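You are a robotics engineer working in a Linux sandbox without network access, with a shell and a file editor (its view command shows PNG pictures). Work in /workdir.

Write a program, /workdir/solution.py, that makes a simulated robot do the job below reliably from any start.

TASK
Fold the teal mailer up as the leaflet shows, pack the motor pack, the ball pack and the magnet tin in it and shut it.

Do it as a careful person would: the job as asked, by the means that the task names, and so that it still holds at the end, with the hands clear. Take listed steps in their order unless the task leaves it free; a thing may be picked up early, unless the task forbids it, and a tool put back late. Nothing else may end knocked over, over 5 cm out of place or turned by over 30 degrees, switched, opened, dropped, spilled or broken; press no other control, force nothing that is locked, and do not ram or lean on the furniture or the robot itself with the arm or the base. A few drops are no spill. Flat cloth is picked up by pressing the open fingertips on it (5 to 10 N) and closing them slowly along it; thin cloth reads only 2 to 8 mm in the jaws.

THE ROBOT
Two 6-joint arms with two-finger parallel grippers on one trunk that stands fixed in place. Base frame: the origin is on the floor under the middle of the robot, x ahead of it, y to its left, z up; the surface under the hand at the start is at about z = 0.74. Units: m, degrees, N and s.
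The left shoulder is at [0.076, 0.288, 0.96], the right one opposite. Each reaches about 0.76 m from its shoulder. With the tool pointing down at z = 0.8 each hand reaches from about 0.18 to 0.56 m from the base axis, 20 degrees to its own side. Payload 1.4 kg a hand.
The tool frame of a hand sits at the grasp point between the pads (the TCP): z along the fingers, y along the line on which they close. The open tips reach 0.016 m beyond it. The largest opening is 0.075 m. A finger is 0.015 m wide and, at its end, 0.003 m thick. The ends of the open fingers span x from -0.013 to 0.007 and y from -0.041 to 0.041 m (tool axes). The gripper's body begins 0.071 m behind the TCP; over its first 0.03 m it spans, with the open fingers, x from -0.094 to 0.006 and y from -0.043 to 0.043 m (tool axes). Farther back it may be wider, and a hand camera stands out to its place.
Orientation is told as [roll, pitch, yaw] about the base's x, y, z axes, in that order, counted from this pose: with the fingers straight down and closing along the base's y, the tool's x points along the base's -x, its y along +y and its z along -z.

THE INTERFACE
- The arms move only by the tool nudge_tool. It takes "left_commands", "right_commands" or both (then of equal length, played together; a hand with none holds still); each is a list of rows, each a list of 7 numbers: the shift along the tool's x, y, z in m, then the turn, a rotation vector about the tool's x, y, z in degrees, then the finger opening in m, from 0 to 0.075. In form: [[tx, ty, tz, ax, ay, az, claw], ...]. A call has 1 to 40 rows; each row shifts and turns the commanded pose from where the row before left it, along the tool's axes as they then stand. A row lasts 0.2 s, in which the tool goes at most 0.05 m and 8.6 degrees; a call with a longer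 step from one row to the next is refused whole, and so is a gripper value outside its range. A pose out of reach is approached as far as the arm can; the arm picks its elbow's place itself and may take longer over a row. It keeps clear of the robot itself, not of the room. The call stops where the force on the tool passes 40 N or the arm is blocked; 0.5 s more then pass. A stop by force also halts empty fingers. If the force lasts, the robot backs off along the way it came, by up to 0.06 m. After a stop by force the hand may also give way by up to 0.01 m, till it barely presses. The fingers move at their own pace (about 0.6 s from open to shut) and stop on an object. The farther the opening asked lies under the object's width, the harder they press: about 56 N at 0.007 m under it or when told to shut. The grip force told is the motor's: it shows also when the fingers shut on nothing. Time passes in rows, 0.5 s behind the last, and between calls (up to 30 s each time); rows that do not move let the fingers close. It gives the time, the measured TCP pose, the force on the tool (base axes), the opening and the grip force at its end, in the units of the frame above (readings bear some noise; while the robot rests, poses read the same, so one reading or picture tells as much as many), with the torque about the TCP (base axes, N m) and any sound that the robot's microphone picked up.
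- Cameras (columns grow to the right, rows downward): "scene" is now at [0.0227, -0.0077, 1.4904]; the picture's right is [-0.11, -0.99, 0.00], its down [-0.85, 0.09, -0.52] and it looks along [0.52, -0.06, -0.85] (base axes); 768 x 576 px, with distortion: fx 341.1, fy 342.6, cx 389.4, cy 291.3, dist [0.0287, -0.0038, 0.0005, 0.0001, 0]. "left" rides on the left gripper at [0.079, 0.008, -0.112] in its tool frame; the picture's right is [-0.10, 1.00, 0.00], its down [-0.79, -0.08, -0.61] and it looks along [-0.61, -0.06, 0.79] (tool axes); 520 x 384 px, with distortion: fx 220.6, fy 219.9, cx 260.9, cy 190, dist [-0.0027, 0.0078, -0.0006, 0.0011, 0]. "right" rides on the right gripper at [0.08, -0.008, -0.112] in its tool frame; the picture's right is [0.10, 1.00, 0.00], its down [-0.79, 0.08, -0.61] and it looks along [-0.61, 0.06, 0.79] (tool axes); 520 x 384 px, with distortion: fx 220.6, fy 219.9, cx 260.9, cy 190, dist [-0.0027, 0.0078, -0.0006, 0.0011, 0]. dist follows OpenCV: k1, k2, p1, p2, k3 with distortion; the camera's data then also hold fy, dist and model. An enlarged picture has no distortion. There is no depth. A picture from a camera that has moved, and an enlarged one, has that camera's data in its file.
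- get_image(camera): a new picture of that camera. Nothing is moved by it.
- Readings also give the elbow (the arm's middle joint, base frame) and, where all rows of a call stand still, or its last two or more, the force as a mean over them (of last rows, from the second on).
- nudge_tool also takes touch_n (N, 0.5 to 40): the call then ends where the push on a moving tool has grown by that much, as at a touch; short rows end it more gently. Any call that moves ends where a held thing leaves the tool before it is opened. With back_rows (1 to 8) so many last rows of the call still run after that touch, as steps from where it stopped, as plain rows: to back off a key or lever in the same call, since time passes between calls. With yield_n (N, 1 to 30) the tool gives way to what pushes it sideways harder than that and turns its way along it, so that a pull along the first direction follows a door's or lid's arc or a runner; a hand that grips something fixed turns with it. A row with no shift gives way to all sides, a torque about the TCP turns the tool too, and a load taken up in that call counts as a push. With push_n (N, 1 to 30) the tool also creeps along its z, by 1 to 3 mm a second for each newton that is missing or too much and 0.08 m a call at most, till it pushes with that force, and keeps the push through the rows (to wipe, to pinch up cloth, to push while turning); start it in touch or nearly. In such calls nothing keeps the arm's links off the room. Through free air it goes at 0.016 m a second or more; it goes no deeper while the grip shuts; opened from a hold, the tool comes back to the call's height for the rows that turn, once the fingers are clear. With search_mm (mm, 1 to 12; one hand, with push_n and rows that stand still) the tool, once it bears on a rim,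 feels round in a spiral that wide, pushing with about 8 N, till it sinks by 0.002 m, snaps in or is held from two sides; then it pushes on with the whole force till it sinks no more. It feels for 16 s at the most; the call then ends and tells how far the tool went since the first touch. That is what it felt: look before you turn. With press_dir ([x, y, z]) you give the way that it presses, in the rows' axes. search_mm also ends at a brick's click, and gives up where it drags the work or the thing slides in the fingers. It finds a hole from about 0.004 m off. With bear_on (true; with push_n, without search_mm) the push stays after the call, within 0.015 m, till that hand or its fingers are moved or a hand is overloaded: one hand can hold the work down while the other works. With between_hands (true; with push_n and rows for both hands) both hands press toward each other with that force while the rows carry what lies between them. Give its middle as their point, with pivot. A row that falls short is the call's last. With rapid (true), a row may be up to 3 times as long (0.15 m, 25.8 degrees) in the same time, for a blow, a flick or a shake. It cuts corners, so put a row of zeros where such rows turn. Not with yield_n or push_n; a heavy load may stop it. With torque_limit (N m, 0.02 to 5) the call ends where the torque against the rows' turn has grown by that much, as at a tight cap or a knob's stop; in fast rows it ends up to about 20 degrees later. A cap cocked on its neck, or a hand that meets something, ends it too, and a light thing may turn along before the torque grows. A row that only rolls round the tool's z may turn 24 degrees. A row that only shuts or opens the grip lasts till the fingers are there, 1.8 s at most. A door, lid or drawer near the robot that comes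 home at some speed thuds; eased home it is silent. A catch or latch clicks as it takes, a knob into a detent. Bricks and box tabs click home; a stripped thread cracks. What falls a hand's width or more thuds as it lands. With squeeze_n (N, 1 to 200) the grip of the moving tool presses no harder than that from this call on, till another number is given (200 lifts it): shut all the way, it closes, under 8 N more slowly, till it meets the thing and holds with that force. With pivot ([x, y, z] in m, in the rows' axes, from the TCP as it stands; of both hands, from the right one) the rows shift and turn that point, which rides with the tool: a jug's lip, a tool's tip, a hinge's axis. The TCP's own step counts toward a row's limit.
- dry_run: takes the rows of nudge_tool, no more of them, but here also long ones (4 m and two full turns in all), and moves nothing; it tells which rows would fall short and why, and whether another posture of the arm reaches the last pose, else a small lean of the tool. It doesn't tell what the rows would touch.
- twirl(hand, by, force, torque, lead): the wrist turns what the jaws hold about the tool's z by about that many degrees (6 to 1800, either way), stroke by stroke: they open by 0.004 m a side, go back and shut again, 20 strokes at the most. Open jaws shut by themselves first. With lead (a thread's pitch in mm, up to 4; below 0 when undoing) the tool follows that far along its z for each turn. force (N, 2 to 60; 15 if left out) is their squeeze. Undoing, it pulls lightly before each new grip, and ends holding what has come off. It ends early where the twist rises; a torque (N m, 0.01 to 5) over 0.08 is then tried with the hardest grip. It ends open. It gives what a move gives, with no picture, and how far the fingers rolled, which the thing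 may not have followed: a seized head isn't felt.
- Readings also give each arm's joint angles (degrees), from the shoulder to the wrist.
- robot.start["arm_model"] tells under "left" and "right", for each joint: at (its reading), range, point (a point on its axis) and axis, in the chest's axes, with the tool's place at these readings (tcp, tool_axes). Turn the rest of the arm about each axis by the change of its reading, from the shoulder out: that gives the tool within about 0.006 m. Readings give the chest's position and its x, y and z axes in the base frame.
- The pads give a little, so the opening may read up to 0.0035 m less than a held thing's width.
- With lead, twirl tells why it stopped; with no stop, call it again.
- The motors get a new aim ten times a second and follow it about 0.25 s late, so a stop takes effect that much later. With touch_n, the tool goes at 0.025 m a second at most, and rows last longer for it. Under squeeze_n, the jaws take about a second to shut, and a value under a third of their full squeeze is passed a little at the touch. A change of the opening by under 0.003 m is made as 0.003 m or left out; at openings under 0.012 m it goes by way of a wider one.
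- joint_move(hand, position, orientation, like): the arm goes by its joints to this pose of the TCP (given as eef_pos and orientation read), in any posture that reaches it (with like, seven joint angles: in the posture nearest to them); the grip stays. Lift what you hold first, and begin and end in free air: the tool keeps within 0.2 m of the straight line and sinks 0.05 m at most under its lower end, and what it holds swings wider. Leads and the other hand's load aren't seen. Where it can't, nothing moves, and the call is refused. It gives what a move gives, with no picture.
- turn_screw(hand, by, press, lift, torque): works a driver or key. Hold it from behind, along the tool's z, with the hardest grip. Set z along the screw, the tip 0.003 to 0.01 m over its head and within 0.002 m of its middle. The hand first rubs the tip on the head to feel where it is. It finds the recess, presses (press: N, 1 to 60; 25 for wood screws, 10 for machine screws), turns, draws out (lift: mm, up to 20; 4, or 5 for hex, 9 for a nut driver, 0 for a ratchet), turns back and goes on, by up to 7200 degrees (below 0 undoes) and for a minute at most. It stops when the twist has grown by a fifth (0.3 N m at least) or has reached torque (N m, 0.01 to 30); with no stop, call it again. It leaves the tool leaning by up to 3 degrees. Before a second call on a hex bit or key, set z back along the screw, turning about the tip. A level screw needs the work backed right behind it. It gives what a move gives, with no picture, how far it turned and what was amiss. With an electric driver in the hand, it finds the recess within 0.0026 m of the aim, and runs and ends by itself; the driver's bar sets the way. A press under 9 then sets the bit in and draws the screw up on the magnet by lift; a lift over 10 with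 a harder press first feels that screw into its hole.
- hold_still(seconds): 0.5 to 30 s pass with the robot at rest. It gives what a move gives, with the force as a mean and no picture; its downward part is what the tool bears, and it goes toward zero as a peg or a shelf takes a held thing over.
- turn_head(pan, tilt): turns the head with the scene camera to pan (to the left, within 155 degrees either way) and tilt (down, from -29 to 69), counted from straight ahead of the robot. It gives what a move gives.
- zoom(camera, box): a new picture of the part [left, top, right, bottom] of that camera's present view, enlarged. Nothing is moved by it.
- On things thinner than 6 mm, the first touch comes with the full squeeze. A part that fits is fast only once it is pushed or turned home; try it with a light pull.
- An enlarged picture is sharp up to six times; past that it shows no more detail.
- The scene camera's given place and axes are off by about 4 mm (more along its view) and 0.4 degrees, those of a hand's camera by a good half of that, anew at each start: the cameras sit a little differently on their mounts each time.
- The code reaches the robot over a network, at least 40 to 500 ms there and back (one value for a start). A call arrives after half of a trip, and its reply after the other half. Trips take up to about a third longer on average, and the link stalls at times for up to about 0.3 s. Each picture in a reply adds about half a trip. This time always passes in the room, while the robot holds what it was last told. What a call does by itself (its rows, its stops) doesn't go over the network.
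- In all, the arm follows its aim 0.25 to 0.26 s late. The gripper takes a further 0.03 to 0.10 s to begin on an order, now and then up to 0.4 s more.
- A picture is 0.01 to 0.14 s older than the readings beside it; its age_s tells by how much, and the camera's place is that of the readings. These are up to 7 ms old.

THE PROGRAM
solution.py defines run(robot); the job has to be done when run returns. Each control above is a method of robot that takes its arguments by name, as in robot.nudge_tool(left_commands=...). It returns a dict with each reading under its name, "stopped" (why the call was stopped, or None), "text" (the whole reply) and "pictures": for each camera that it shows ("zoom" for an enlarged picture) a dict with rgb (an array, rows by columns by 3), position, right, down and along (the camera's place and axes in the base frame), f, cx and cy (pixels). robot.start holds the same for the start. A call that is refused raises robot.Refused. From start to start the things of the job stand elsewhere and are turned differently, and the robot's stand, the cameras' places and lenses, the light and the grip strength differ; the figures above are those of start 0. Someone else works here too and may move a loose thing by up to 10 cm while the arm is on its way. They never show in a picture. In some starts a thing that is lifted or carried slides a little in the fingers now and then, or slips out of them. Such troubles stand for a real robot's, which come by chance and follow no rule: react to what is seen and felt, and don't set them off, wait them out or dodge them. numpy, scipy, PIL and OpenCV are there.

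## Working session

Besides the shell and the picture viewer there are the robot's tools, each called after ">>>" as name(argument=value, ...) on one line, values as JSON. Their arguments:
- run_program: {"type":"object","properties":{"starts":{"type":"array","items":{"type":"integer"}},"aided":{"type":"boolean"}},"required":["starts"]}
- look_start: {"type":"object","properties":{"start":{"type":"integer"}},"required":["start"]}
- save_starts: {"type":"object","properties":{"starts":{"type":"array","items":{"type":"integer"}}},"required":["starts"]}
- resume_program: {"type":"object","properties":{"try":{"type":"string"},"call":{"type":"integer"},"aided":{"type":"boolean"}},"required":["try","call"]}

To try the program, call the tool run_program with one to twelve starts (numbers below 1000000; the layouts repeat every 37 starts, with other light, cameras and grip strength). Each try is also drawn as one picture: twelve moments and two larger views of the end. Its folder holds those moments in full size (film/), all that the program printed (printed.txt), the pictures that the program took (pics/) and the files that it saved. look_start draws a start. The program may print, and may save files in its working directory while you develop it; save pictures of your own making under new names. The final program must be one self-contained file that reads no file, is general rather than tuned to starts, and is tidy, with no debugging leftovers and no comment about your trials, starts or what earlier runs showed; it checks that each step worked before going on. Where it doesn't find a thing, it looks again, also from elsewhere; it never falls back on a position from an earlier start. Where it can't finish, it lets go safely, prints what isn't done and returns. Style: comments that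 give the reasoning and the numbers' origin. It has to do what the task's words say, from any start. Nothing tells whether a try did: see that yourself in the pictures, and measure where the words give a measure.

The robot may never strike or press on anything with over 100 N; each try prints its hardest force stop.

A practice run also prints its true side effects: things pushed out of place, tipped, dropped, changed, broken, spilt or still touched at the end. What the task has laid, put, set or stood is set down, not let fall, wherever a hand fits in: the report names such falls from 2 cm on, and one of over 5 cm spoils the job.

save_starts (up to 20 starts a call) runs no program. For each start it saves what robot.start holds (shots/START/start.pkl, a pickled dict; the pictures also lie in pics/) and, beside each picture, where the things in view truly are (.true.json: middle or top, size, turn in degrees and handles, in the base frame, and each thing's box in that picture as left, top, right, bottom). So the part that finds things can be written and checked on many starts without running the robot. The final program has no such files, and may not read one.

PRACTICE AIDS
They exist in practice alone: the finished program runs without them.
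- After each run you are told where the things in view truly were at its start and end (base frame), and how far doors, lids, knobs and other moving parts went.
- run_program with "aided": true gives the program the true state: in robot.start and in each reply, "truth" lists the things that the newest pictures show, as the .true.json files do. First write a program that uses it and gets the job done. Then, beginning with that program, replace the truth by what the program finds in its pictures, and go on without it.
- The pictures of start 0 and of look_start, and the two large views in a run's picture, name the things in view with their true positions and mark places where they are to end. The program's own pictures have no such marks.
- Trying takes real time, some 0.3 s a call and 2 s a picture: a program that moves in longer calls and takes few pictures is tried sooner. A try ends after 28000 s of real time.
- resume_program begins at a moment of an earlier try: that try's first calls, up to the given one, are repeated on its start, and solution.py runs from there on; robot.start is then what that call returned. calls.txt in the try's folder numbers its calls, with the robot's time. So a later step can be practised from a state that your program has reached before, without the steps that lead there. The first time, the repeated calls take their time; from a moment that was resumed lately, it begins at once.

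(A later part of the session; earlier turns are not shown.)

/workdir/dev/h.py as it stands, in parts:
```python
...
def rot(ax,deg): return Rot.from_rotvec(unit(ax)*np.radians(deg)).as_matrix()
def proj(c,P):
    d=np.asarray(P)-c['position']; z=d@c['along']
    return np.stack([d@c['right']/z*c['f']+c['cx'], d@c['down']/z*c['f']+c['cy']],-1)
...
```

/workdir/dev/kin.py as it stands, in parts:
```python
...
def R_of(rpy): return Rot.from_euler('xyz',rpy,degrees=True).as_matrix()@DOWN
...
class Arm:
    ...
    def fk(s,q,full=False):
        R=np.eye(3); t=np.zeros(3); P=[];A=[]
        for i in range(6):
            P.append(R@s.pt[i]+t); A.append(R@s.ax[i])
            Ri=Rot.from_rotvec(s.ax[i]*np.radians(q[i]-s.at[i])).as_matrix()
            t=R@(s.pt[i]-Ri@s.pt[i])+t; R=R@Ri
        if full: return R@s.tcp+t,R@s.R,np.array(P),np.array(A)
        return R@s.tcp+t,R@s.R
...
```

View /tmp/s0.png

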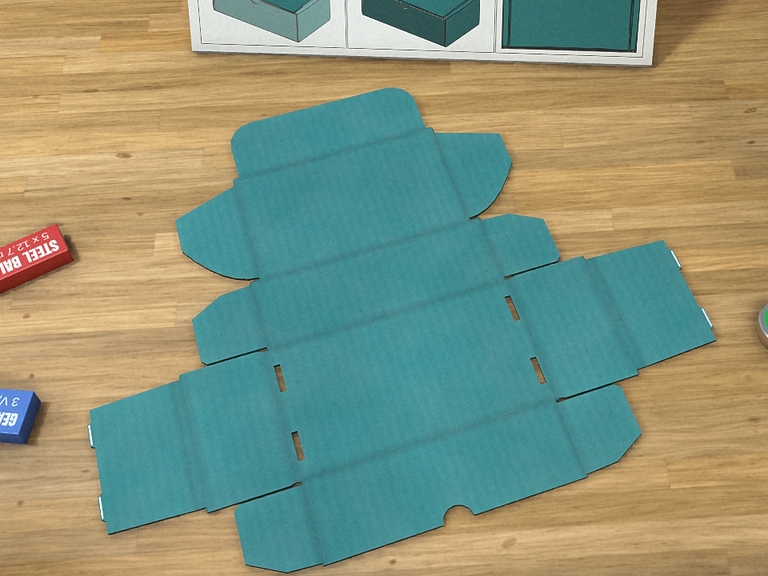

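View /tmp/m.png

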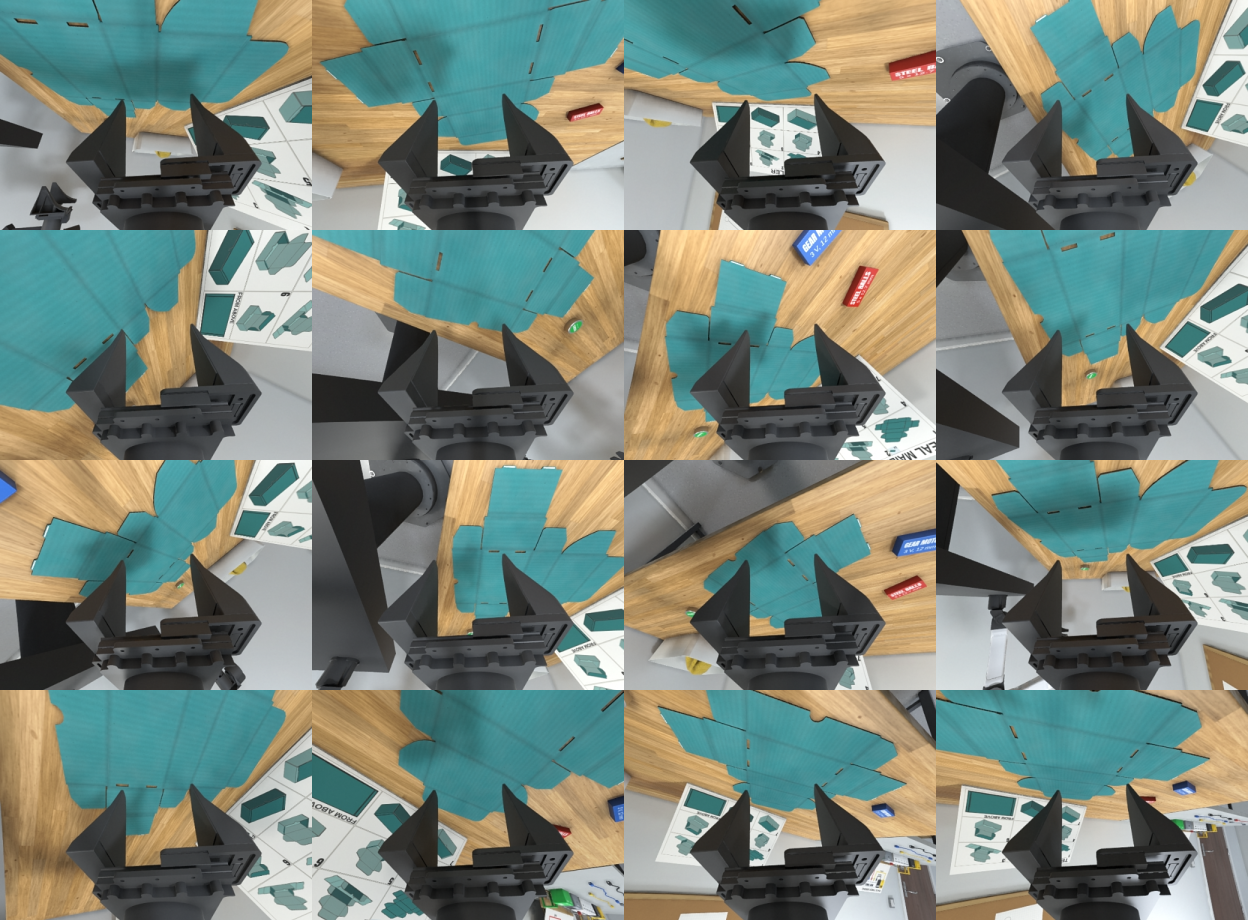

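```bash
cd /workdir; cat > /tmp/a.py <<'E'
import pickle,numpy as np,cv2
exec(open('dev/kin.py').read()); exec(open('dev/h.py').read())
for run in ('16','4'):
  d=pickle.load(open(f'runs/019_start{run}/cal.pkl','rb'))
  O=np.r_[d['tb'][0][:2],.74]; B=rot([0,0,1],d['tb'][1]); print(d['tb'])
  k=2.5
  X,Y=np.meshgrid(np.arange(-245,245,1/k),np.arange(295,-130,-1/k))
  P=O+np.stack([X,Y,3+0*X],-1)@B.T/1000
  out=None
  for c in d['sc']:
    u=proj(c,P).astype(np.float32)
    im=cv2.remap(c['rgb'],u[...,0],u[...,1],cv2.INTER_CUBIC)
    ok=(u[...,0]>2)&(u[...,0]<765)&(u[...,1]>2)&(u[...,1]<573)
    if out is None: out=im
    else: out[ok]=im[ok]
  cv2.imwrite(f'/tmp/rect{run}.png',out[...,::-1])
  f=out.astype(float); m=((f[...,1]+f[...,2])/2-f[...,0]>25).astype(np.uint8)
  cs,_=cv2.findContours(m,cv2.RETR_CCOMP,cv2.CHAIN_APPROX_NONE)
  for c in sorted(cs,key=len)[::-1][:6]:
    if len(c)<60: continue
    a=cv2.approxPolyDP(c,1.6,True)[:,0]
    print(' '.join('(%.1f,%.1f)'%(x/k-245,295-y/k) for x,y in a))
E
python3 /tmp/a.py
```

```text
(array([0.4, 0. , 0.7]), -75.0, 0)
(-72.6,268.2) (-80.2,262.6) (-84.2,256.2) (-85.8,247.8) (-85.4,215.0) (-86.6,213.4) (-91.0,212.6) (-91.4,207.0) (-93.4,205.4) (-121.0,196.2) (-144.2,187.0) (-143.8,155.4) (-135.8,143.0) (-127.0,132.2) (-117.0,122.6) (-108.2,116.6) (-99.0,113.0) (-92.6,112.2) (-91.0,111.0) (-91.8,109.0) (-97.4,109.0) (-99.8,106.2) (-122.6,105.0) (-147.4,91.0) (-147.8,54.2) (-147.0,52.2) (-143.4,49.0) (-99.4,49.0) (-98.6,47.0) (-100.6,45.8) (-107.4,47.4) (-162.6,47.0) (-165.0,46.2) (-165.0,43.4) (-166.2,42.2) (-182.6,42.2) (-231.8,39.4) (-231.8,31.0) (-234.6,28.2) (-234.6,20.2) (-234.6,27.4) (-233.4,27.8) (-233.4,12.2) (-234.6,12.6) (-234.6,19.0) (-234.6,11.4) (-231.8,8.2) (-231.8,-26.2) (-234.6,-28.6) (-234.6,-45.4) (-231.8,-47.8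) (-231.4,-56.6) (-167.8,-59.4) (-165.0,-60.2) (-164.2,-64.2) (-107.0,-63.8) (-102.6,-62.6) (-99.0,-63.4) (-99.0,-65.8) (-143.8,-65.8) (-147.4,-69.8) (-147.4,-106.2) (-146.6,-107.8) (-123.4,-121.0) (-99.0,-123.0) (-97.4,-125.4) (-13.8,-124.6) (-12.2,-119.4) (-8.2,-115.4) (-3.0,-113.8) (3.4,-115.8) (7.0,-119.4) (9.0,-124.6) (91.0,-124.6) (94.2,-122.2) (117.0,-121.0) (141.8,-106.6) (141.8,-69.0) (137.8,-65.0) (93.4,-65.4) (92.6,-64.6) (93.0,-63.0) (96.2,-61.8) (103.0,-63.4) (158.6,-63.0) (159.0,-59.8) (160.6,-58.6) (225.8,-55.4) (226.2,-46.2) (228.6,-44.2) (228.6,-43.0) (227.4,-43.0) (227.4,-28.2) (228.6,-27.4) (225.8,-24.6) (225.8,9.8) (228.6,13.0) (227.0,13.8) (227.0,28.2) (228.2,29.4) (225.8,31.4) (225.0,40.6) (159.8,43.0) (158.6,43.8) (158.2,47.4) (102.6,48.2) (97.0,46.2) (93.4,46.2) (92.2,47.4) (93.0,49.4) (137.8,49.8) (141.4,53.8) (141.0,91.4) (116.2,105.4) (93.0,106.6) (90.6,109.4) (85.0,109.4) (84.2,110.2) (85.0,112.2) (93.0,113.4) (101.8,117.0) (110.2,122.6) (117.8,129.8) (128.2,142.2) (137.4,157.0) (137.0,187.8) (84.2,207.0) (83.8,212.6) (82.2,213.8) (78.6,214.2) (78.6,249.0) (77.0,256.2) (72.2,263.8) (64.6,268.6) (56.2,270.2) (-65.4,269.8)
(179.8,283.4) (228.2,264.6) (237.8,261.8) (244.6,258.2) (244.6,295.0) (185.8,295.0) (181.8,285.8)
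(-96.6,-25.0) (-93.0,-25.0) (-92.2,-25.8) (-91.8,-47.0) (-92.6,-48.2) (-96.2,-48.2) (-97.0,-47.4)
(87.0,-24.6) (90.6,-24.6) (91.4,-25.4) (91.4,-47.0) (90.6,-47.8) (87.8,-47.8) (86.2,-46.2) (86.2,-26.2)
(87.4,32.2) (90.2,32.2) (91.4,29.8) (91.4,10.2) (90.6,9.0) (87.0,9.0) (86.2,9.8) (86.2,31.0)
(-95.8,31.8) (-92.2,30.6) (-92.2,9.4) (-93.0,8.6) (-96.6,8.6) (-97.4,9.8) (-97.4,29.8)
(array([ 0.4, -0. ,  0.7]), -104.0, 0)
(-227.8,61.8) (-228.2,52.6) (-229.8,51.4) (-229.4,35.0) (-230.6,34.2) (-228.2,31.4) (-227.8,25.0) (-228.2,-4.2) (-230.2,-5.8) (-229.4,-7.4) (-229.4,-21.4) (-230.6,-22.6) (-228.2,-25.4) (-227.8,-34.2) (-163.8,-37.4) (-161.4,-38.6) (-161.0,-41.8) (-104.2,-42.2) (-99.8,-41.0) (-95.8,-41.8) (-95.0,-42.6) (-95.8,-44.6) (-140.2,-44.2) (-143.8,-47.8) (-143.8,-85.4) (-119.4,-99.8) (-96.2,-101.4) (-94.6,-103.4) (-11.8,-103.8) (-9.4,-97.8) (-6.6,-95.0) (-3.4,-93.4) (1.4,-93.0) (5.4,-94.2) (9.8,-98.6) (11.8,-103.8) (95.0,-104.2) (96.6,-101.8) (119.0,-100.6) (144.2,-86.2) (144.2,-49.8) (141.0,-45.8) (139.0,-45.0) (96.2,-45.4) (95.0,-44.2) (96.6,-42.2) (99.0,-41.4) (104.2,-43.0) (161.4,-43.0) (161.8,-39.4) (163.0,-38.6) (225.8,-36.2) (228.2,-35.4) (228.2,-27.4) (230.6,-25.0) (229.4,-23.8) (229.4,-8.6) (230.2,-7.4) (228.2,-5.4) (228.2,28.2) (230.6,31.8) (229.4,33.8) (230.2,49.4) (228.6,51.0) (228.2,59.8) (163.0,63.0) (161.8,64.2) (161.4,67.4) (131.8,67.8) (129.8,68.6) (128.2,67.8) (104.6,68.2) (99.0,66.2) (95.8,67.4) (96.2,70.2) (140.6,70.2) (144.6,74.6) (144.6,111.4) (120.6,125.4) (96.2,127.4) (94.6,129.8) (89.4,129.8) (87.8,131.0) (89.0,133.4) (96.6,134.6) (105.4,138.2) (113.8,143.8) (121.4,150.6) (133.0,164.6) (141.0,177.4) (141.0,208.2) (134.6,211.4) (92.2,226.2) (88.2,228.6) (87.8,234.2) (82.6,235.8) (82.6,271.8) (81.4,277.8) (77.0,285.0) (69.8,290.2) (62.6,291.8) (-59.0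,292.6) (-67.4,291.0) (-73.8,287.0) (-78.6,280.6) (-80.2,276.2) (-81.4,256.6) (-81.0,237.0) (-81.8,235.8) (-85.0,235.8) (-86.6,234.6) (-86.6,229.4) (-88.6,227.8) (-138.6,210.6) (-139.8,209.4) (-139.8,178.6) (-131.0,164.6) (-123.4,155.0) (-113.8,145.4) (-105.8,139.8) (-99.0,136.6) (-88.2,134.2) (-87.0,131.4) (-87.8,130.6) (-93.4,130.6) (-95.8,127.8) (-119.0,126.6) (-143.8,112.2) (-143.8,75.4) (-140.2,71.4) (-96.2,71.0) (-95.0,70.2) (-94.6,68.2) (-98.6,67.0) (-103.8,69.0) (-160.6,68.6) (-161.8,64.2)
(-93.4,53.4) (-89.8,53.4) (-88.6,52.2) (-88.6,30.6) (-89.8,29.8) (-93.8,30.6) (-94.2,50.2)
(93.0,-3.8) (94.6,-6.2) (94.6,-26.2) (93.0,-27.8) (90.2,-27.8) (89.0,-27.0) (89.0,-5.4) (89.8,-4.2)
(92.6,53.0) (94.6,51.4) (94.6,30.2) (93.0,29.0) (90.6,29.0) (89.0,30.6) (89.4,51.8)
(-93.0,-3.4) (-89.8,-3.4) (-88.6,-4.6) (-88.6,-25.8) (-89.8,-27.0) (-93.4,-26.6) (-94.2,-25.0) (-94.2,-5.8)
```

View /tmp/rect16.png

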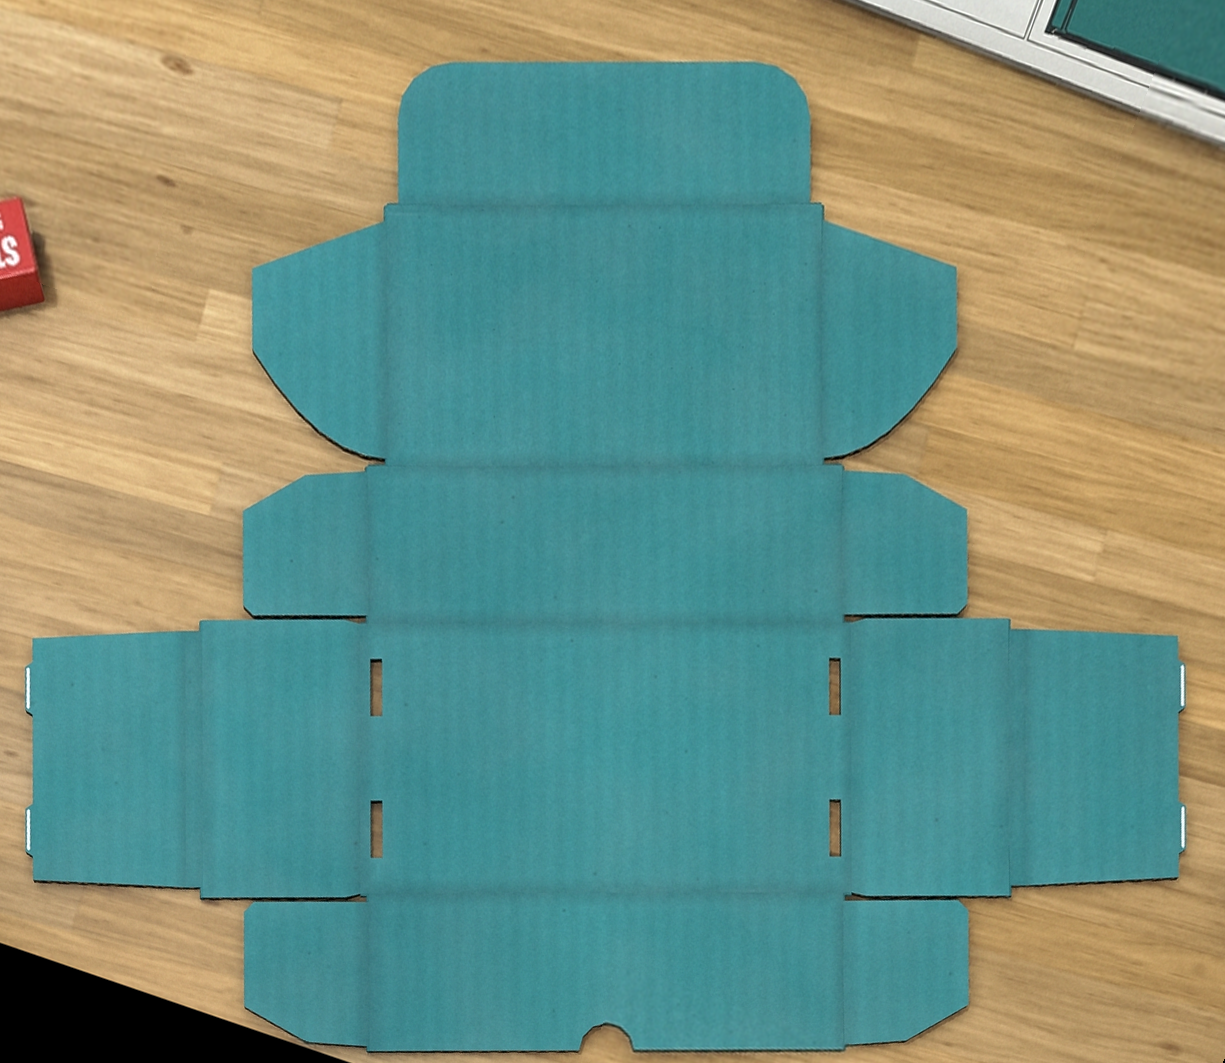

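```bash
cd /workdir; cat > dev/vis.py <<'E'
import cv2
from scipy.ndimage import map_coordinates
HALF=[(0,-105.8),(6.2,-107.4),(9.8,-111.4),(11.4,-116.7),(94.6,-116.7),(96.5,-114.3),(120.2,-113),(144.6,-98.6),(144.6,-61),(140.6,-57.4),(140.6,-55.3),
 (161.5,-55.3),(161.8,-51.4),(228.7,-47.8),(228.7,47.8),(161.8,51.4),(161.5,55.3),(140.6,55.3),(140.6,57.4),(144.6,61),(144.6,98.6),(120.2,113),(96.5,114.3),(94,117.2),(88,118),(88,120.2),
 (96,121.2),(104.8,124.8),(113.4,130.6),(121,138),(131,150.4),(140.5,164.5),(140.5,195.4),(87.5,214.5),(87.3,221),(82,222),(82,256.5),(80.6,264.2),(76,271.2),(68.6,276.3),(60,278),(0,278)]
OUT=np.array(HALF+[(-x,y) for x,y in HALF[-2:0:-1]])
SLOTS=[np.array([(x-2.6,y-11.6),(x-2.6,y+11.6),(x+2.6,y+11.6),(x+2.6,y-11.6)]) for x in (-91.6,91.6) for y in (-28.4,28.4)]
def samples(poly,ds=4,minlen=4.5):
    P=[];T=[]
    for a,b in zip(poly,np.roll(poly,-1,0)):
        L=np.linalg.norm(b-a)
        if L<minlen: continue
        n=max(1,int(L/ds))
        for t in (np.arange(n)+.5)/n: P.append(a+(b-a)*t); T.append((b-a)/L)
    return np.array(P),np.array(T)
def flat_edges():
    P,T=samples(OUT); k=~((np.abs(P[:,0])>228)&(np.abs(np.abs(P[:,1])-28.5)<13))&~((np.abs(P[:,0])<97)&(np.abs(P[:,1]-119)<4))
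    P,T=P[k],T[k]; n=len(P)
    for s in SLOTS:
        p,t=samples(s,3); P=np.r_[P,p]; T=np.r_[T,t]
    N=np.c_[T[:,1],-T[:,0]]
    z=lambda A,v: np.c_[A,np.full(len(A),v)]
    return z(P,3.),z(T,0.),z(N,0.),np.arange(len(P))>=n
def pix(c,Q):
    x=Q[...,0]/Q[...,2]; y=Q[...,1]/Q[...,2]
    if c.get('dist') is not None:
        k1,k2,p1,p2,_=c['dist']; r=np.minimum(x*x+y*y,4); g=1+k1*r+k2*r*r
        x,y=x*g+2*p1*x*y+p2*(r+2*x*x),y*g+p1*(r+2*y*y)+2*p2*x*y
    return np.stack([x*c['f']+c['cx'],y*c.get('fy',c['f'])+c['cy']],-1)
def tealness(rgb):
    f=rgb.astype(np.float32); return (f[...,1]+f[...,2])/2-f[...,0]
E
cat > /tmp/a.py <<'E'
import pickle,numpy as np,cv2
exec(open('dev/kin.py').read()); exec(open('dev/h.py').read()); exec(open('dev/vis.py').read())
P,T,N,slot=flat_edges()
def fit(c,R,p,block=None,ranges=(30,30,20,20,12,8,5,3,2,2)):
    # R,p: camera axes and place in the box frame (mm)
    t=cv2.GaussianBlur(tealness(c['rgb']),(0,0),.7); lev=np.median(t[t>25]) if (t>25).any() else 60
    H,W=t.shape
    for rg in ranges:
        Q=(P-p)@R; u=pix(c,Q); ok=(Q[:,2]>20)&(u[:,0]>3)&(u[:,0]<W-4)&(u[:,1]>3)&(u[:,1]<H-4)
        if rg>5: ok&=~slot
        i=np.where(ok)[0]; u=u[i]; tt=pix(c,(P[i]+T[i]*.1-p)@R)-u; n=np.c_[tt[:,1],-tt[:,0]]; n/=np.linalg.norm(n,axis=1)[:,None]
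        n*=np.sign(((pix(c,(P[i]+N[i]*.1-p)@R)-u)*n).sum(1))[:,None]
        s=np.arange(-rg-1.5,rg+1.6,.5); S=u[:,None]+n[:,None]*s[:,None]
        v=map_coordinates(np.clip(t,0,lev),[S[...,1],S[...,0]],order=1,mode='nearest'); g=v[:,:-4]-v[:,4:]; ss=s[2:-2]
        if block is not None:
            b=map_coordinates(block,[S[...,1],S[...,0]],order=0,mode='constant',cval=1)[:,2:-2]; g=g*(b==0)
        j=np.argmax(g*(1-.3*np.abs(ss)/rg),1); j=np.clip(j,1,g.shape[1]-2); a=np.arange(len(j))
        g0,g1,g2=g[a,j-1],g[a,j],g[a,j+1]; d=ss[j]+.5*np.clip((g0-g2)/np.minimum(2*(g0-2*g1+g2),-1e-6),-1,1)
        good=(g1>.25*lev)&(g0>0)&(g2>0)
        def f(x): 
            return (( pix(c,(P[i]-p-x[:3])@(Rot.from_rotvec(x[3:]/150).as_matrix()@R))-u)*n).sum(1)
        J=np.stack([f(e*.01)/.01 for e in np.eye(6)],1); x=np.zeros(6)
        for it in range(6):
            r=d-J@x; w=good/(1+(r/(rg/4+.1))**2)**2 if it else good*1.
            A=J.T@(J*w[:,None]); x=np.linalg.solve(A+np.eye(6)*(2 if rg>5 else .01),J.T@(w*d))
        p=p+x[:3]; R=Rot.from_rotvec(x[3:]/150).as_matrix()@R
    r=d-J@x; inl=good&(np.abs(r)<1)
    return R,p,inl.sum(),len(i),np.sqrt(np.mean(r[inl]**2)),A,u,inl
res={}
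for run in ('16','4'):
  d=pickle.load(open(f'runs/019_start{run}/cal.pkl','rb'))
  O=np.r_[d['tb'][0][:2],.74]; B=rot([0,0,1],d['tb'][1]); ims=[]; res[run]=[]
  blk={}
  for h in ('left','right'):
    st=np.array([o[2]['rgb'] for o in d['out'] if o[0]==h]).astype(float)
    m=(np.percentile(st.max(-1),75,axis=0)<85).astype(np.uint8); blk[h]=cv2.dilate(m,np.ones((7,7),np.uint8))
  for h,r,c in d['out']:
    R0=B.T@np.c_[c['right'],c['down'],c['along']]; p0=B.T@(c['position']-O)*1000
    R,p,n,m,rms,A,u,inl=fit(c,R0,p0,blk[h])
    Rt=B.T@R_of(r[h+'_orientation']); tip=B.T@(np.array(r[h+'_eef_pos'])-O)*1000+16*Rt[:,2]
    dR=R@R0.T; tip2=p+dR@(tip-p0)
    print(run,h[0],n,m,'%.2f'%rms,'dtip',B@(tip2-tip),'drot',B@np.degrees(Rot.from_matrix(dR).as_rotvec()),'tool',Rt.T@np.degrees(Rot.from_matrix(dR).as_rotvec()),np.array(r[h+'_joint angles'])[[0,1,3,4,5,6]].round().astype(int))
    res[run].append((h,r,R,p,R0,p0,A,n,m))
    im=c['rgb'][...,::-1].copy()
    for q,k in zip(u,inl): cv2.circle(im,tuple(int(round(v)) for v in q),1,(0,255,255) if k else (0,0,255),-1)
    ims.append(cv2.resize(im,None,fx=.6,fy=.6,interpolation=cv2.INTER_AREA))
  cv2.imwrite(f'/tmp/m{run}.png',np.vstack([np.hstack(ims[i*4:i*4+4]) for i in range(4)]))
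pickle.dump(res,open('/tmp/res.pkl','wb'))
E
python3 /tmp/a.py
```

```text
16 l 247 309 0.31 dtip [-0.7  3.9 -3.8] drot [ 1.7 -0.4 -2.4] tool [0.4 1.7 2.4] [ 15  46  75  42  60 -45]
16 l 266 329 0.31 dtip [-2.1  6.  -3. ] drot [ 3.4  0.5 -3.1] tool [-2.7 -0.5  3.8] [ 41  50  60  64 101  56]
16 l 227 245 0.29 dtip [-2.5  4.8 -6. ] drot [ 3.4  0.3 -1.7] tool [-1.5  1.3  3.3] [ 17  19 126  -8  85  12]
16 l 316 431 0.28 dtip [2.1 6.3 0.8] drot [ 3.1  0.4 -3. ] tool [0.6 1.5 4. ] [ 44   3 133  23 105 -52]
16 l 161 191 0.31 dtip [ 2.3  6.9 -3.6] drot [ 4.2  0.3 -2.5] tool [0.5 1.5 4.6] [ 49  46  82  19 117 -50]
16 l 208 219 0.29 dtip [ 3.6  5.9 -2.2] drot [ 2.8 -0.2 -3. ] tool [2.1 1.  3.4] [ 48   9 125  27  86 -87]
16 l 271 436 0.32 dtip [-0.8  5.4  1.7] drot [ 2.5  1.  -2.9] tool [-0.6  1.6  3.6] [ 25  17 116  34 102 -22]
16 l 246 288 0.27 dtip [ 1.7  7.9 -2. ] drot [ 3.2 -0.3 -2.9] tool [-0.1  2.   3.9] [ 46  18 110  28  96 -32]
16 l 291 395 0.34 dtip [ 0.7  2.6 -3.2] drot [ 1.6  0.1 -2. ] tool [1.6 0.2 2. ] [   6   14  124   16   58 -103]
16 l 311 428 0.30 dtip [2.6 8.1 1.2] drot [ 1.9  0.2 -3.1] tool [-0.3  1.9  3.1] [ 36  10 116  48  87 -28]
16 l 215 436 0.26 dtip [-0.8  7.6 -0.7] drot [ 2.6 -0.2 -3.2] tool [-2.2  0.8  3.4] [ 35  11 119  42  87  20]
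16 l 338 387 0.31 dtip [ 0.1  3.7 -3. ] drot [ 1.2 -0.6 -2. ] tool [0.7 1.1 2. ] [  7  21 110  36  50 -66]
16 l 208 258 0.27 dtip [ 1.5  8.3 -1.1] drot [ 3.1  0.4 -3.1] tool [-1.3  1.7  3.8] [ 48  64  36  75 105  -6]
16 l 188 221 0.26 dtip [-4.   4.4 -4.4] drot [ 3.3  1.1 -2.8] tool [-2.6 -1.4  3.4] [28 64 34 72 95 78]
16 l 359 420 0.32 dtip [-0.8  6.9 -6. ] drot [ 4.7 -0.  -2.6] tool [-1.9 -2.   4.6] [ 56  24 101  39 117  92]
16 l 313 353 0.32 dtip [-0.3  6.6 -3.4] drot [ 4.7  0.5 -2.5] tool [-1.7 -2.   4.7] [ 55  28 102  41 126  91]
16 l 271 427 0.25 dtip [-1.4  5.7 -0.4] drot [ 1.9  0.4 -2.7] tool [-0.3  1.7  2.8] [ 14  23 107  37  79 -27]
16 l 239 267 0.31 dtip [-3.8  3.9 -5.7] drot [ 3.9  0.4 -2.8] tool [-2.4 -1.1  4. ] [35 38 79 41 98 76]
16 l 241 259 0.29 dtip [ 1.1  8.6 -2.7] drot [ 4.5  0.  -2.8] tool [-2.1  0.5  4.8] [ 59  54  61  54 126  25]
16 l 300 373 0.33 dtip [-0.4  8.6 -3.1] drot [ 3.5 -0.3 -3. ] tool [-2.5  0.7  3.9] [46 28 99 37 97 32]
16 l 200 212 0.26 dtip [-3.   6.  -4.3] drot [ 3.4  0.4 -2.4] tool [-2.   0.5  3.6] [26 34 88 31 95 33]
16 l 301 436 0.32 dtip [-0.5  7.4 -2.8] drot [ 3.7  0.1 -2.5] tool [-1.4  1.   4.1] [ 34  -6 148   6 104   7]
16 r 195 245 0.29 dtip [-0.5 -5.1 -8.7] drot [-2.3  1.3  0.9] tool [-2.6  0.6 -0.7] [ 42  28 117  -4  79 -79]
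16 r 155 194 0.25 dtip [ 1.3 -5.9 -4.8] drot [-1.4  1.1  1. ] tool [-0.4  1.9  0.2] [ 38  45  81  28  53 -10]
16 r 297 372 0.30 dtip [ 1.1 -2.1  0.4] drot [-0.2  1.4  0.6] tool [-0.2  1.5  0.2] [12 46 79 53 60  0]
16 r 186 235 0.20 dtip [ 0.6 -6.7 -7.7] drot [-1.9  1.3  0.9] tool [ 2.2  0.3 -1.1] [30 37 92 22 86 72]
16 r 226 394 0.26 dtip [-0.7 -5.1 -1.9] drot [-1.3  2.1  0.8] tool [-2.2  1.  -0.8] [ 35  51  65  62  89 -62]
16 r 169 194 0.27 dtip [-1.9 -3.7 -5.1] drot [-1.3  1.5  0.6] tool [-1.9 -0.2  0.9] [  31   37   98   27   44 -101]
16 r 221 275 0.24 dtip [ 2.  -7.3 -4.1] drot [-2.   1.2  1.1] tool [ 0.2  2.4 -1. ] [51 55 46 69 86  3]
16 r 225 305 0.23 dtip [-0.8 -4.6 -5.4] drot [-1.4  1.8  0.7] tool [-1.1  2.1 -0.3] [ 26  42  85  24  76 -29]
16 r 340 436 0.30 dtip [-1.4 -2.9 -1. ] drot [-0.8  2.   0.8] tool [-0.3  2.2 -0.7] [22 28 97 46 86 -7]
16 r 269 315 0.28 dtip [-0.  -0.9  0.1] drot [-0.   1.4  0.4] tool [0.4 1.3 0.5] [ -1  21 118  22  52  19]
16 r 236 311 0.28 dtip [-0.7 -0.7 -0.9] drot [-0.3  1.5  0.7] tool [ 0.7  1.5 -0.1] [  6  23 116  26  67  27]
16 r 324 427 0.27 dtip [-2.6 -2.7 -3.9] drot [-0.7  1.9  0.6] tool [-2.1 -0.1  0.4] [ 15  20 122  15  60 -92]
16 r 260 337 0.24 dtip [-0.3 -3.1 -9.9] drot [-2.   1.6  0.8] tool [-2.6  0.2 -0.6] [ 32  30 124 -21  78 -86]
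16 r 151 160 0.24 dtip [ 0.2 -8.7 -3.7] drot [-2.2  1.3  1.1] tool [-2.7  0.3 -0.6] [ 53  33  96  45  79 -86]
16 r 167 213 0.24 dtip [ 3.4 -7.8 -7.9] drot [-2.7  1.5  0.9] tool [-1.8  2.1 -1.8] [ 54  54  63  40 105 -40]
16 r 170 307 0.27 dtip [-15.8 -16.9 -18.6] drot [-3.2  4.3  0.8] tool [1.5 5.2 0. ] [33 76 19 79 81 14]
16 r 125 202 0.22 dtip [12.8 -0.5  1.5] drot [-1.8  0.   0.6] tool [ 0.4 -0.8 -1.7] [ 42  34 114  -9 114 108]
16 r 189 265 0.27 dtip [-2.2 -4.1 -7.9] drot [-1.4  1.6  0.5] tool [-2.  -0.5  0.7] [  26   49   77   27   50 -112]
16 r 286 366 0.26 dtip [-1.3 -2.7 -3.8] drot [-1.   1.7  0.9] tool [-0.8  2.  -0.3] [ 22  33  92  32  72 -21]
16 r 263 289 0.31 dtip [ 2.6 -8.5 -7.3] drot [-2.7  1.1  1.1] tool [ 1.9  1.3 -2.2] [ 52  41  75  39 110  48]
16 r 195 258 0.26 dtip [-0.4 -5.8 -2. ] drot [-1.6  1.6  0.9] tool [-1.8  1.5 -0.2] [ 39  38  83  53  74 -54]
16 r 182 349 0.32 dtip [-2.4 -3.7 -0.6] drot [-1.   2.3  0.9] tool [-2.5  0.2 -0.9] [ 29  22 112  45  90 -81]
4 l 261 330 0.36 dtip [-0.5 -6.6  1.4] drot [ 0.5 -2.6  0.2] tool [-1.1 -2.4  0. ] [47 52 57 62 98 32]
4 l 207 230 0.34 dtip [-0.9 -2.6  3.1] drot [ 0.6 -1.5  1.3] tool [-1.8 -0.9  0.1] [21 36 98  8 68 -8]
4 l 314 421 0.40 dtip [-2.1  0.2  3.1] drot [ 0.2 -1.5  0.7] tool [-1.2  1.2 -0.1] [ 33   8 128  18  89 -88]
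4 l 146 186 0.30 dtip [-5.2 -1.3  1.4] drot [-0.5 -1.5  0.6] tool [-1.6  0.6 -0.2] [ 54  42  90   8 103 -70]
4 l 294 436 0.40 dtip [-2.  -2.8  4. ] drot [ 0.8 -2.1  0.6] tool [-2.3  0.3 -0.2] [ 25  31  96  36  95 -49]
4 l 214 260 0.39 dtip [-3.5 -1.3  1.2] drot [-0.  -1.9  0.8] tool [-2.   0.6 -0. ] [ 44  19 109  29  83 -60]
4 l 324 436 0.46 dtip [-0.4 -0.7  2.9] drot [ 0.7 -1.9  0.2] tool [-1.8  0.8 -0. ] [ 32  20 104  54  84 -62]
4 l 219 436 0.37 dtip [-0.1 -3.7  1.4] drot [ 0.9 -2.7  0.2] tool [-2.5 -1.3  0.2] [ 31  22 105  48  84 -13]
4 l 337 384 0.43 dtip [-2.2  1.3 -1.6] drot [ 1.2 -1.3  0. ] tool [-0.7  1.6  0.6] [ 14  53  56  77  48 -95]
4 l 201 253 0.31 dtip [-3.  -4.1  1.6] drot [-0.3 -2.2  0.2] tool [-2.1 -0.5 -0.2] [ 55  54  54  61 102 -28]
4 l 351 416 0.37 dtip [ 0.3 -4.6  4.3] drot [ 0.1 -2.6  0.6] tool [ 0.2 -2.7  0. ] [ 55  16 114  22 106  62]
4 l 297 353 0.34 dtip [ 0.5 -5.1  5.2] drot [ 0.  -2.6  0.5] tool [ 0.2 -2.7 -0.2] [ 53  20 116  17 116  56]
4 l 264 419 0.38 dtip [-0.5 -0.5  3. ] drot [ 1.2 -1.7  0.7] tool [-2.1  0.5 -0.1] [ 19  46  69  57  75 -51]
4 l 222 261 0.30 dtip [ 0.8 -6.4  2.3] drot [ 1.  -2.3  0.7] tool [-0.5 -2.6  0.2] [41 46 66 45 90 54]
4 l 234 260 0.37 dtip [-3.6 -4.5  1.8] drot [-0.6 -2.4  0.3] tool [-1.9 -1.6 -0.2] [ 64  39  90  26 118  -1]
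4 l 289 367 0.43 dtip [ 0.3 -3.7  1.1] drot [ 0.4 -2.5  0.7] tool [-2.1 -1.6 -0. ] [46 28 99 36 89  4]
4 l 189 203 0.30 dtip [ 0.3 -3.2  3. ] drot [ 0.6 -2.   0.9] tool [-1.4 -1.8  0.1] [32 48 63 41 84 13]
4 l 296 436 0.34 dtip [-0.9 -1.9  3.3] drot [ 0.5 -1.9  1. ] tool [-2.1 -0.7  0.1] [ 22   8 134   5  81 -28]
4 l 186 228 0.45 dtip [-1.9 -0.2  1. ] drot [ 1.  -1.7  0.5] tool [0.4 2.  0.1] [  45   57   46   62   76 -116]
4 l 216 270 0.32 dtip [ 2.9 -3.1  2.5] drot [ 0.7 -1.9  1.2] tool [-0.6 -2.2  0.4] [ 32  32 110   2  74  45]
4 l 225 278 0.32 dtip [ 1.3 -3.  -0.1] drot [ 0.9 -1.9  0.5] tool [-1.7 -1.4  0.3] [26 69 30 70 69  2]
4 l 142 150 0.32 dtip [-2.5  1.2 -1.6] drot [ 0.3 -1.5  0.9] tool [-0.9  1.5  0.3] [ 43  34 102  15  56 -87]
4 r 297 382 0.39 dtip [-4.5 -3.8  0.4] drot [-0.8  0.1  1.1] tool [ 0.7  0.4 -1. ] [  7  16 126  22  64  28]
4 r 189 239 0.28 dtip [-5.2 -2.5 -3.4] drot [-2.4  0.4  1.1] tool [ 1.  -1.3 -2.1] [ 29  23 113  15 100  96]
4 r 247 305 0.32 dtip [-2.6 -7.2  1.7] drot [-1.   0.9  0.9] tool [-0.   1.2 -1.1] [ 16  34  85  43  90 -21]
4 r 238 405 0.40 dtip [ 2.4 -7.9  2.2] drot [-1.3  0.4  1.2] tool [ 0.   1.3 -1.2] [ 32  38  89  51  90 -36]
4 r 163 196 0.40 dtip [ 2.6 -7.3 -4.9] drot [-1.4 -0.2  0.3] tool [-0.7  1.2 -0.6] [ 31  23 125  -8  58 -68]
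4 r 222 280 0.37 dtip [-1.3 -9.3 -1. ] drot [-2.  -0.2  1.3] tool [ 1.7  0.6 -1.6] [46 53 50 67 90 27]
4 r 232 304 0.32 dtip [-2.7 -8.8 -0.8] drot [-1.6  0.6  0.7] tool [ 0.6  1.2 -1.3] [ 22  25 115   9  89  -7]
4 r 343 436 0.40 dtip [-3.7 -7.6  2.3] drot [-1.4  0.4  1. ] tool [ 1.2  0.5 -1.2] [ 24   8 123  38  91  24]
4 r 284 364 0.34 dtip [-2.3 -6.8  0.4] drot [-0.4  0.5  0.8] tool [-0.4  0.8 -0.7] [  5  34  88  44  71 -34]
4 r 265 323 0.34 dtip [-6.7 -1.1 -1.7] drot [-1.   0.2  0.7] tool [ 0.8  0.1 -0.9] [  0 -17 161   2  65  50]
4 r 258 361 0.38 dtip [ 1.7 -5.5 -1.3] drot [-1.   0.4  0.5] tool [-1.   0.3 -0.6] [ 16   4 146   0  68 -99]
4 r 224 312 0.30 dtip [-6.2 -1.9 -0.8] drot [-1.2  0.4  0.9] tool [ 1.  -0.1 -1.2] [  8  -8 154   9  78  58]
4 r 324 432 0.35 dtip [ 0.2 -9.  -0.5] drot [-1.3  0.4  0.9] tool [-0.7  0.9 -1.1] [ 23  -3 153  -5  79 -58]
4 r 223 262 0.40 dtip [ 3.  -6.3 -1.4] drot [-1.9 -0.2  1.1] tool [-1.1  1.1 -1.5] [ 45  -6 139  27  89 -86]
4 r 276 346 0.36 dtip [ 1.8 -7.1 -0.9] drot [-2.2  0.3  0.7] tool [-0.7  1.  -2. ] [ 37  21 139 -28 104 -63]
4 r 157 169 0.32 dtip [  5.9 -11.3  -0.4] drot [-1.8 -0.1  1.6] tool [-0.9  1.6 -1.6] [ 54  34  94  41  84 -57]
4 r 165 210 0.29 dtip [  2.8 -10.7   0.5] drot [-2.3  0.3  1.1] tool [ 0.6  1.5 -2. ] [ 48  58  55  52 112 -17]
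4 r 193 303 0.35 dtip [-2.7 -8.   0.4] drot [-1.6  0.3  1.2] tool [ 1.6  0.3 -1.2] [27 46 76 50 84 37]
4 r 193 265 0.36 dtip [ 0.6 -5.1 -3.6] drot [-1.4  0.2  0.5] tool [-1.1  0.6 -0.8] [ 22  30 113  -3  64 -88]
4 r 281 368 0.35 dtip [-3.9 -6.7 -1.1] drot [-1.4  0.4  1.1] tool [ 0.6  0.9 -1.5] [ 21  12 122  17  85   5]
4 r 250 288 0.39 dtip [-3.  -6.7 -3.4] drot [-2.8  0.1  1.2] tool [ 1.5 -1.1 -2.4] [ 49  45  67  55 118  74]
4 r 211 267 0.37 dtip [  2.7 -10.9  -1.1] drot [-1.6 -0.   1.2] tool [ 0.3  1.5 -1.2] [ 39  28  99  40  78 -25]
```

```bash
cd /workdir; cat > /tmp/b.py <<'E'
import pickle,numpy as np,cv2,sys
exec(open('dev/kin.py').read()); exec(open('dev/h.py').read())
np.set_printoptions(precision=2)
res=pickle.load(open('/tmp/res.pkl','rb'))
for run in res:
  d=pickle.load(open(f'runs/019_start{run}/cal.pkl','rb'))
  O=np.r_[d['tb'][0][:2],.74]; B=rot([0,0,1],d['tb'][1])
  for hand in ('left','right'):
    arm=Arm(d['start']['arm_model'][hand],np.array(d['start']['chest position']))
    rows=[]
    for k,(h,r,R,p,R0,p0,A,n,m) in enumerate(res[run]):
      if h!=hand or n/m<.45 or (run=='16' and k in (37,38)): continue
      q=np.array(r[h+'_joint angles'])[[0,1,3,4,5,6]]; tp,tR,P,Ax=arm.fk(q,True)
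      dfk=(np.array(r[h+'_eef_pos'])-tp)*1000
      P=(P-O)@B*1000; Ax=Ax@B; Rt=B.T@R_of(r[h+'_orientation']); tcp=B.T@(np.array(r[h+'_eef_pos'])-O)*1000; tip=tcp+16*Rt[:,2]
      y=np.r_[p-p0,150*Rot.from_matrix(R@R0.T).as_rotvec()]
      tw=lambda a,c: np.r_[np.cross(a,p0-c),150*a]*np.pi/180
      Jq=np.array([tw(Ax[i],P[i]) for i in range(6)]).T
      Jc=np.array([np.r_[Rt[:,i],0,0,0] for i in range(3)]+[tw(Rt[:,i],p0) for i in range(3)]).T
      Jb=np.array([np.r_[B.T[:,i],0,0,0] for i in range(3)]+[tw(B.T[:,i],P[0]) for i in range(3)]).T
      coms=[(P[1]+P[2])/2,(P[2]+P[3])/2,P[3],P[4],tcp-110*Rt[:,2]-35*Rt[:,0]]; ms=[1.5,1.0,.45,.4,.8]
      tau=np.array([0]+[sum(mm*np.cross(c-P[i],[0,0,-9.81])@Ax[i] for c,mm in zip(coms[i-1:],ms[i-1:]))/1000 for i in range(1,6)])
      L=np.linalg.cholesky(A).T
      G=np.c_[np.eye(3),np.cross(np.eye(3),tip-p0).T/150]
      rows.append(dict(y=y,Jq=Jq,Jc=Jc,Jb=Jb,tau=tau,L=L,G=G,q=q,dfk=dfk,A=A))
    print(run,hand,'fk diff',np.mean([r['dfk'] for r in rows],0),np.std([r['dfk'] for r in rows],0))
    def fit(name,cols,pri):
      J=[cols(r) for r in rows]; Ws=[np.linalg.inv(np.linalg.inv(r['A'])*.6+np.diag([.3]*3+[.2]*3)**2) for r in rows]
      Hh=sum(j.T@w@j for j,w in zip(J,Ws))+np.diag(1/np.array(pri,float)**2); x=np.linalg.solve(Hh,sum(j.T@w@r['y'] for j,w,r in zip(J,Ws,rows)))
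      e=np.array([r['G']@(r['y']-j@x) for j,r in zip(J,rows)]); er=np.array([(r['y']-j@x)[3:]/150*57.3 for j,r in zip(J,rows)])
      print('  %-12s tip rms'%name,np.sqrt((e**2).mean(0)),'rot',np.sqrt((er**2).mean(0)),'\n      x',x)
      return x,np.array([np.linalg.solve(r['Jq'],r['y']-j@x) for j,r in zip(J,rows)])
    fit('q+cam',lambda r:np.c_[r['Jq'],r['Jc']],[3]*6+[3]*3+[.4]*3)
    fit('+base',lambda r:np.c_[r['Jq'],r['Jc'],r['Jb']],[3]*6+[3]*3+[.4]*3+[3]*3+[.5]*3)
    fit('+sag',lambda r:np.c_[r['Jq'],r['Jc'],r['Jb'],(r['Jq']*r['tau'])[:,1:]],[3]*6+[3]*3+[.4]*3+[3]*3+[.5]*3+[.5]*5)
    x,e=fit('+gain',lambda r:np.c_[r['Jq'],r['Jc'],r['Jb'],(r['Jq']*r['tau'])[:,1:],r['Jq']*(r['q']-[30,30,90,30,90,0])/100],[3]*6+[3]*3+[.4]*3+[3]*3+[.5]*3+[.5]*5+[2]*6)
    if len(sys.argv)>1:
      for r,ee in zip(rows,e): print(r['q'].round(),r['tau'],ee)
E
python3 /tmp/b.py
```

```text
16 left fk diff [-0.04  0.13 -0.04] [0.18 0.29 0.28]
  q+cam        tip rms [1.27 1.08 1.31] rot [0.1  0.21 0.17] 
      x [ 0.06  0.99 -1.31  2.3   1.24 -3.55  1.82 -1.25  1.34 -0.12 -0.51 -0.15]
  +base        tip rms [0.46 0.47 0.32] rot [0.08 0.11 0.14] 
      x [ 0.24  1.09 -0.13  1.55  0.69 -2.92  2.28 -0.47 -1.3  -0.15 -0.5   0.06  5.33 -0.9   0.72  0.34 -0.75 -0.01]
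  +sag         tip rms [0.47 0.45 0.25] rot [0.06 0.07 0.13] 
      x [ 0.24  0.74  0.07  1.75  0.7  -2.94  2.38 -0.44 -0.95 -0.13 -0.5   0.04  5.83 -1.29 -0.84  0.23 -0.96 -0.01  0.03 -0.05  0.27  0.74  0.56]
  +gain        tip rms [0.45 0.44 0.25] rot [0.05 0.08 0.09] 
      x [ 0.22  0.78 -0.02  1.62  0.69 -2.93  2.44 -0.37 -0.45 -0.11 -0.49  0.05  6.22 -1.59 -0.49  0.25 -0.94 -0.01  0.01 -0.    0.43  0.32  0.31  0.33  0.4   0.09  0.19 -0.17 -0.08]
16 right fk diff [ 0.02  0.01 -0.15] [0.29 0.21 0.34]
  q+cam        tip rms [1.46 1.45 1.07] rot [0.15 0.15 0.16] 
      x [-0.57  1.36 -1.83  2.94  0.03 -1.58 -1.51  1.29  1.32 -0.21 -0.14  0.09]
  +base        tip rms [0.6  0.55 0.5 ] rot [0.1  0.09 0.15] 
      x [-0.23  1.04 -0.07  1.97 -0.35 -0.98 -1.4   0.49  0.38 -0.13 -0.18 -0.06  6.21  0.6   1.08 -0.22 -0.68 -0.01]
  +sag         tip rms [0.6  0.49 0.44] rot [0.08 0.07 0.13] 
      x [-0.25  0.73 -0.39  1.93 -0.32 -1.01 -1.38  0.54  1.04 -0.16 -0.16 -0.06  6.31  0.74  0.4  -0.12 -0.72 -0.01  0.02  0.07  0.37  0.31  0.96]
  +gain        tip rms [0.63 0.41 0.36] rot [0.08 0.07 0.1 ] 
      x [-0.24  0.32 -1.1   2.14 -0.31 -1.05 -1.32  0.56  1.4  -0.17 -0.15 -0.05  6.84  0.82 -0.62 -0.1  -0.73 -0.01  0.03  0.21  0.32  0.04  0.46  0.29  0.48  0.63  0.13 -0.18 -0.13]
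4 left fk diff [-0.01 -0.04 -0.04] [0.24 0.28 0.26]
  q+cam        tip rms [1.05 0.77 0.9 ] rot [0.22 0.19 0.23] 
      x [ 0.82 -0.13  0.5  -1.25  2.02  0.9   0.82 -3.15 -1.95 -0.18 -0.59  0.16]
  +base        tip rms [0.75 0.57 0.56] rot [0.14 0.15 0.19] 
      x [ 0.53  0.43 -0.17 -0.94  1.65  0.75  0.2  -2.65 -2.03 -0.03 -0.47  0.06 -3.05 -0.29 -1.76  0.17 -0.59 -0.01]
  +sag         tip rms [0.77 0.58 0.52] rot [0.12 0.16 0.17] 
      x [ 0.53  0.03 -0.08 -0.82  1.65  0.74  0.28 -2.58 -1.56 -0.02 -0.46  0.06 -2.65 -0.7  -2.91  0.06 -0.7  -0.01  0.03 -0.01  0.2   0.68  0.58]
  +gain        tip rms [0.75 0.5  0.52] rot [0.12 0.16 0.1 ] 
      x [ 0.48 -0.1  -0.67 -0.52  1.67  0.67  0.28 -2.5  -0.98  0.01 -0.44  0.06 -2.14 -1.24 -4.13 -0.   -0.71 -0.01  0.01  0.12  0.08  0.1   0.12  0.45  0.64  0.17 -0.25 -0.35 -0.16]
4 right fk diff [ 0.02 -0.04 -0.09] [0.24 0.23 0.31]
  q+cam        tip rms [1.3  1.49 1.32] rot [0.22 0.32 0.2 ] 
      x [-0.24  0.49 -0.55  1.32  0.68 -1.39  2.84 -1.98 -1.64 -0.11 -0.19 -0.23]
  +base        tip rms [0.81 0.85 0.85] rot [0.14 0.12 0.21] 
      x [-0.05  1.44  0.08  1.1   0.22 -1.24  2.61 -1.92 -3.13 -0.04 -0.19 -0.01  4.01  0.44 -1.48  0.07 -1.52 -0.  ]
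  +sag         tip rms [0.82 0.77 0.84] rot [0.11 0.11 0.19] 
      x [-0.04  0.92 -0.06  1.09  0.22 -1.25  2.67 -1.9  -2.52 -0.02 -0.16 -0.    4.4   0.47 -2.44  0.11 -1.57 -0.    0.03  0.03  0.47  0.34  1.72]
  +gain        tip rms [0.79 0.75 0.83] rot [0.11 0.09 0.16] 
      x [-0.04  0.86 -0.57  1.19  0.2  -1.25  2.88 -1.88 -1.95 -0.03 -0.14 -0.02  4.42  0.39 -2.33  0.12 -1.62 -0.    0.04  0.09  0.53  0.44  0.66  0.29  0.37  0.5   0.25  0.1  -0.23]
```

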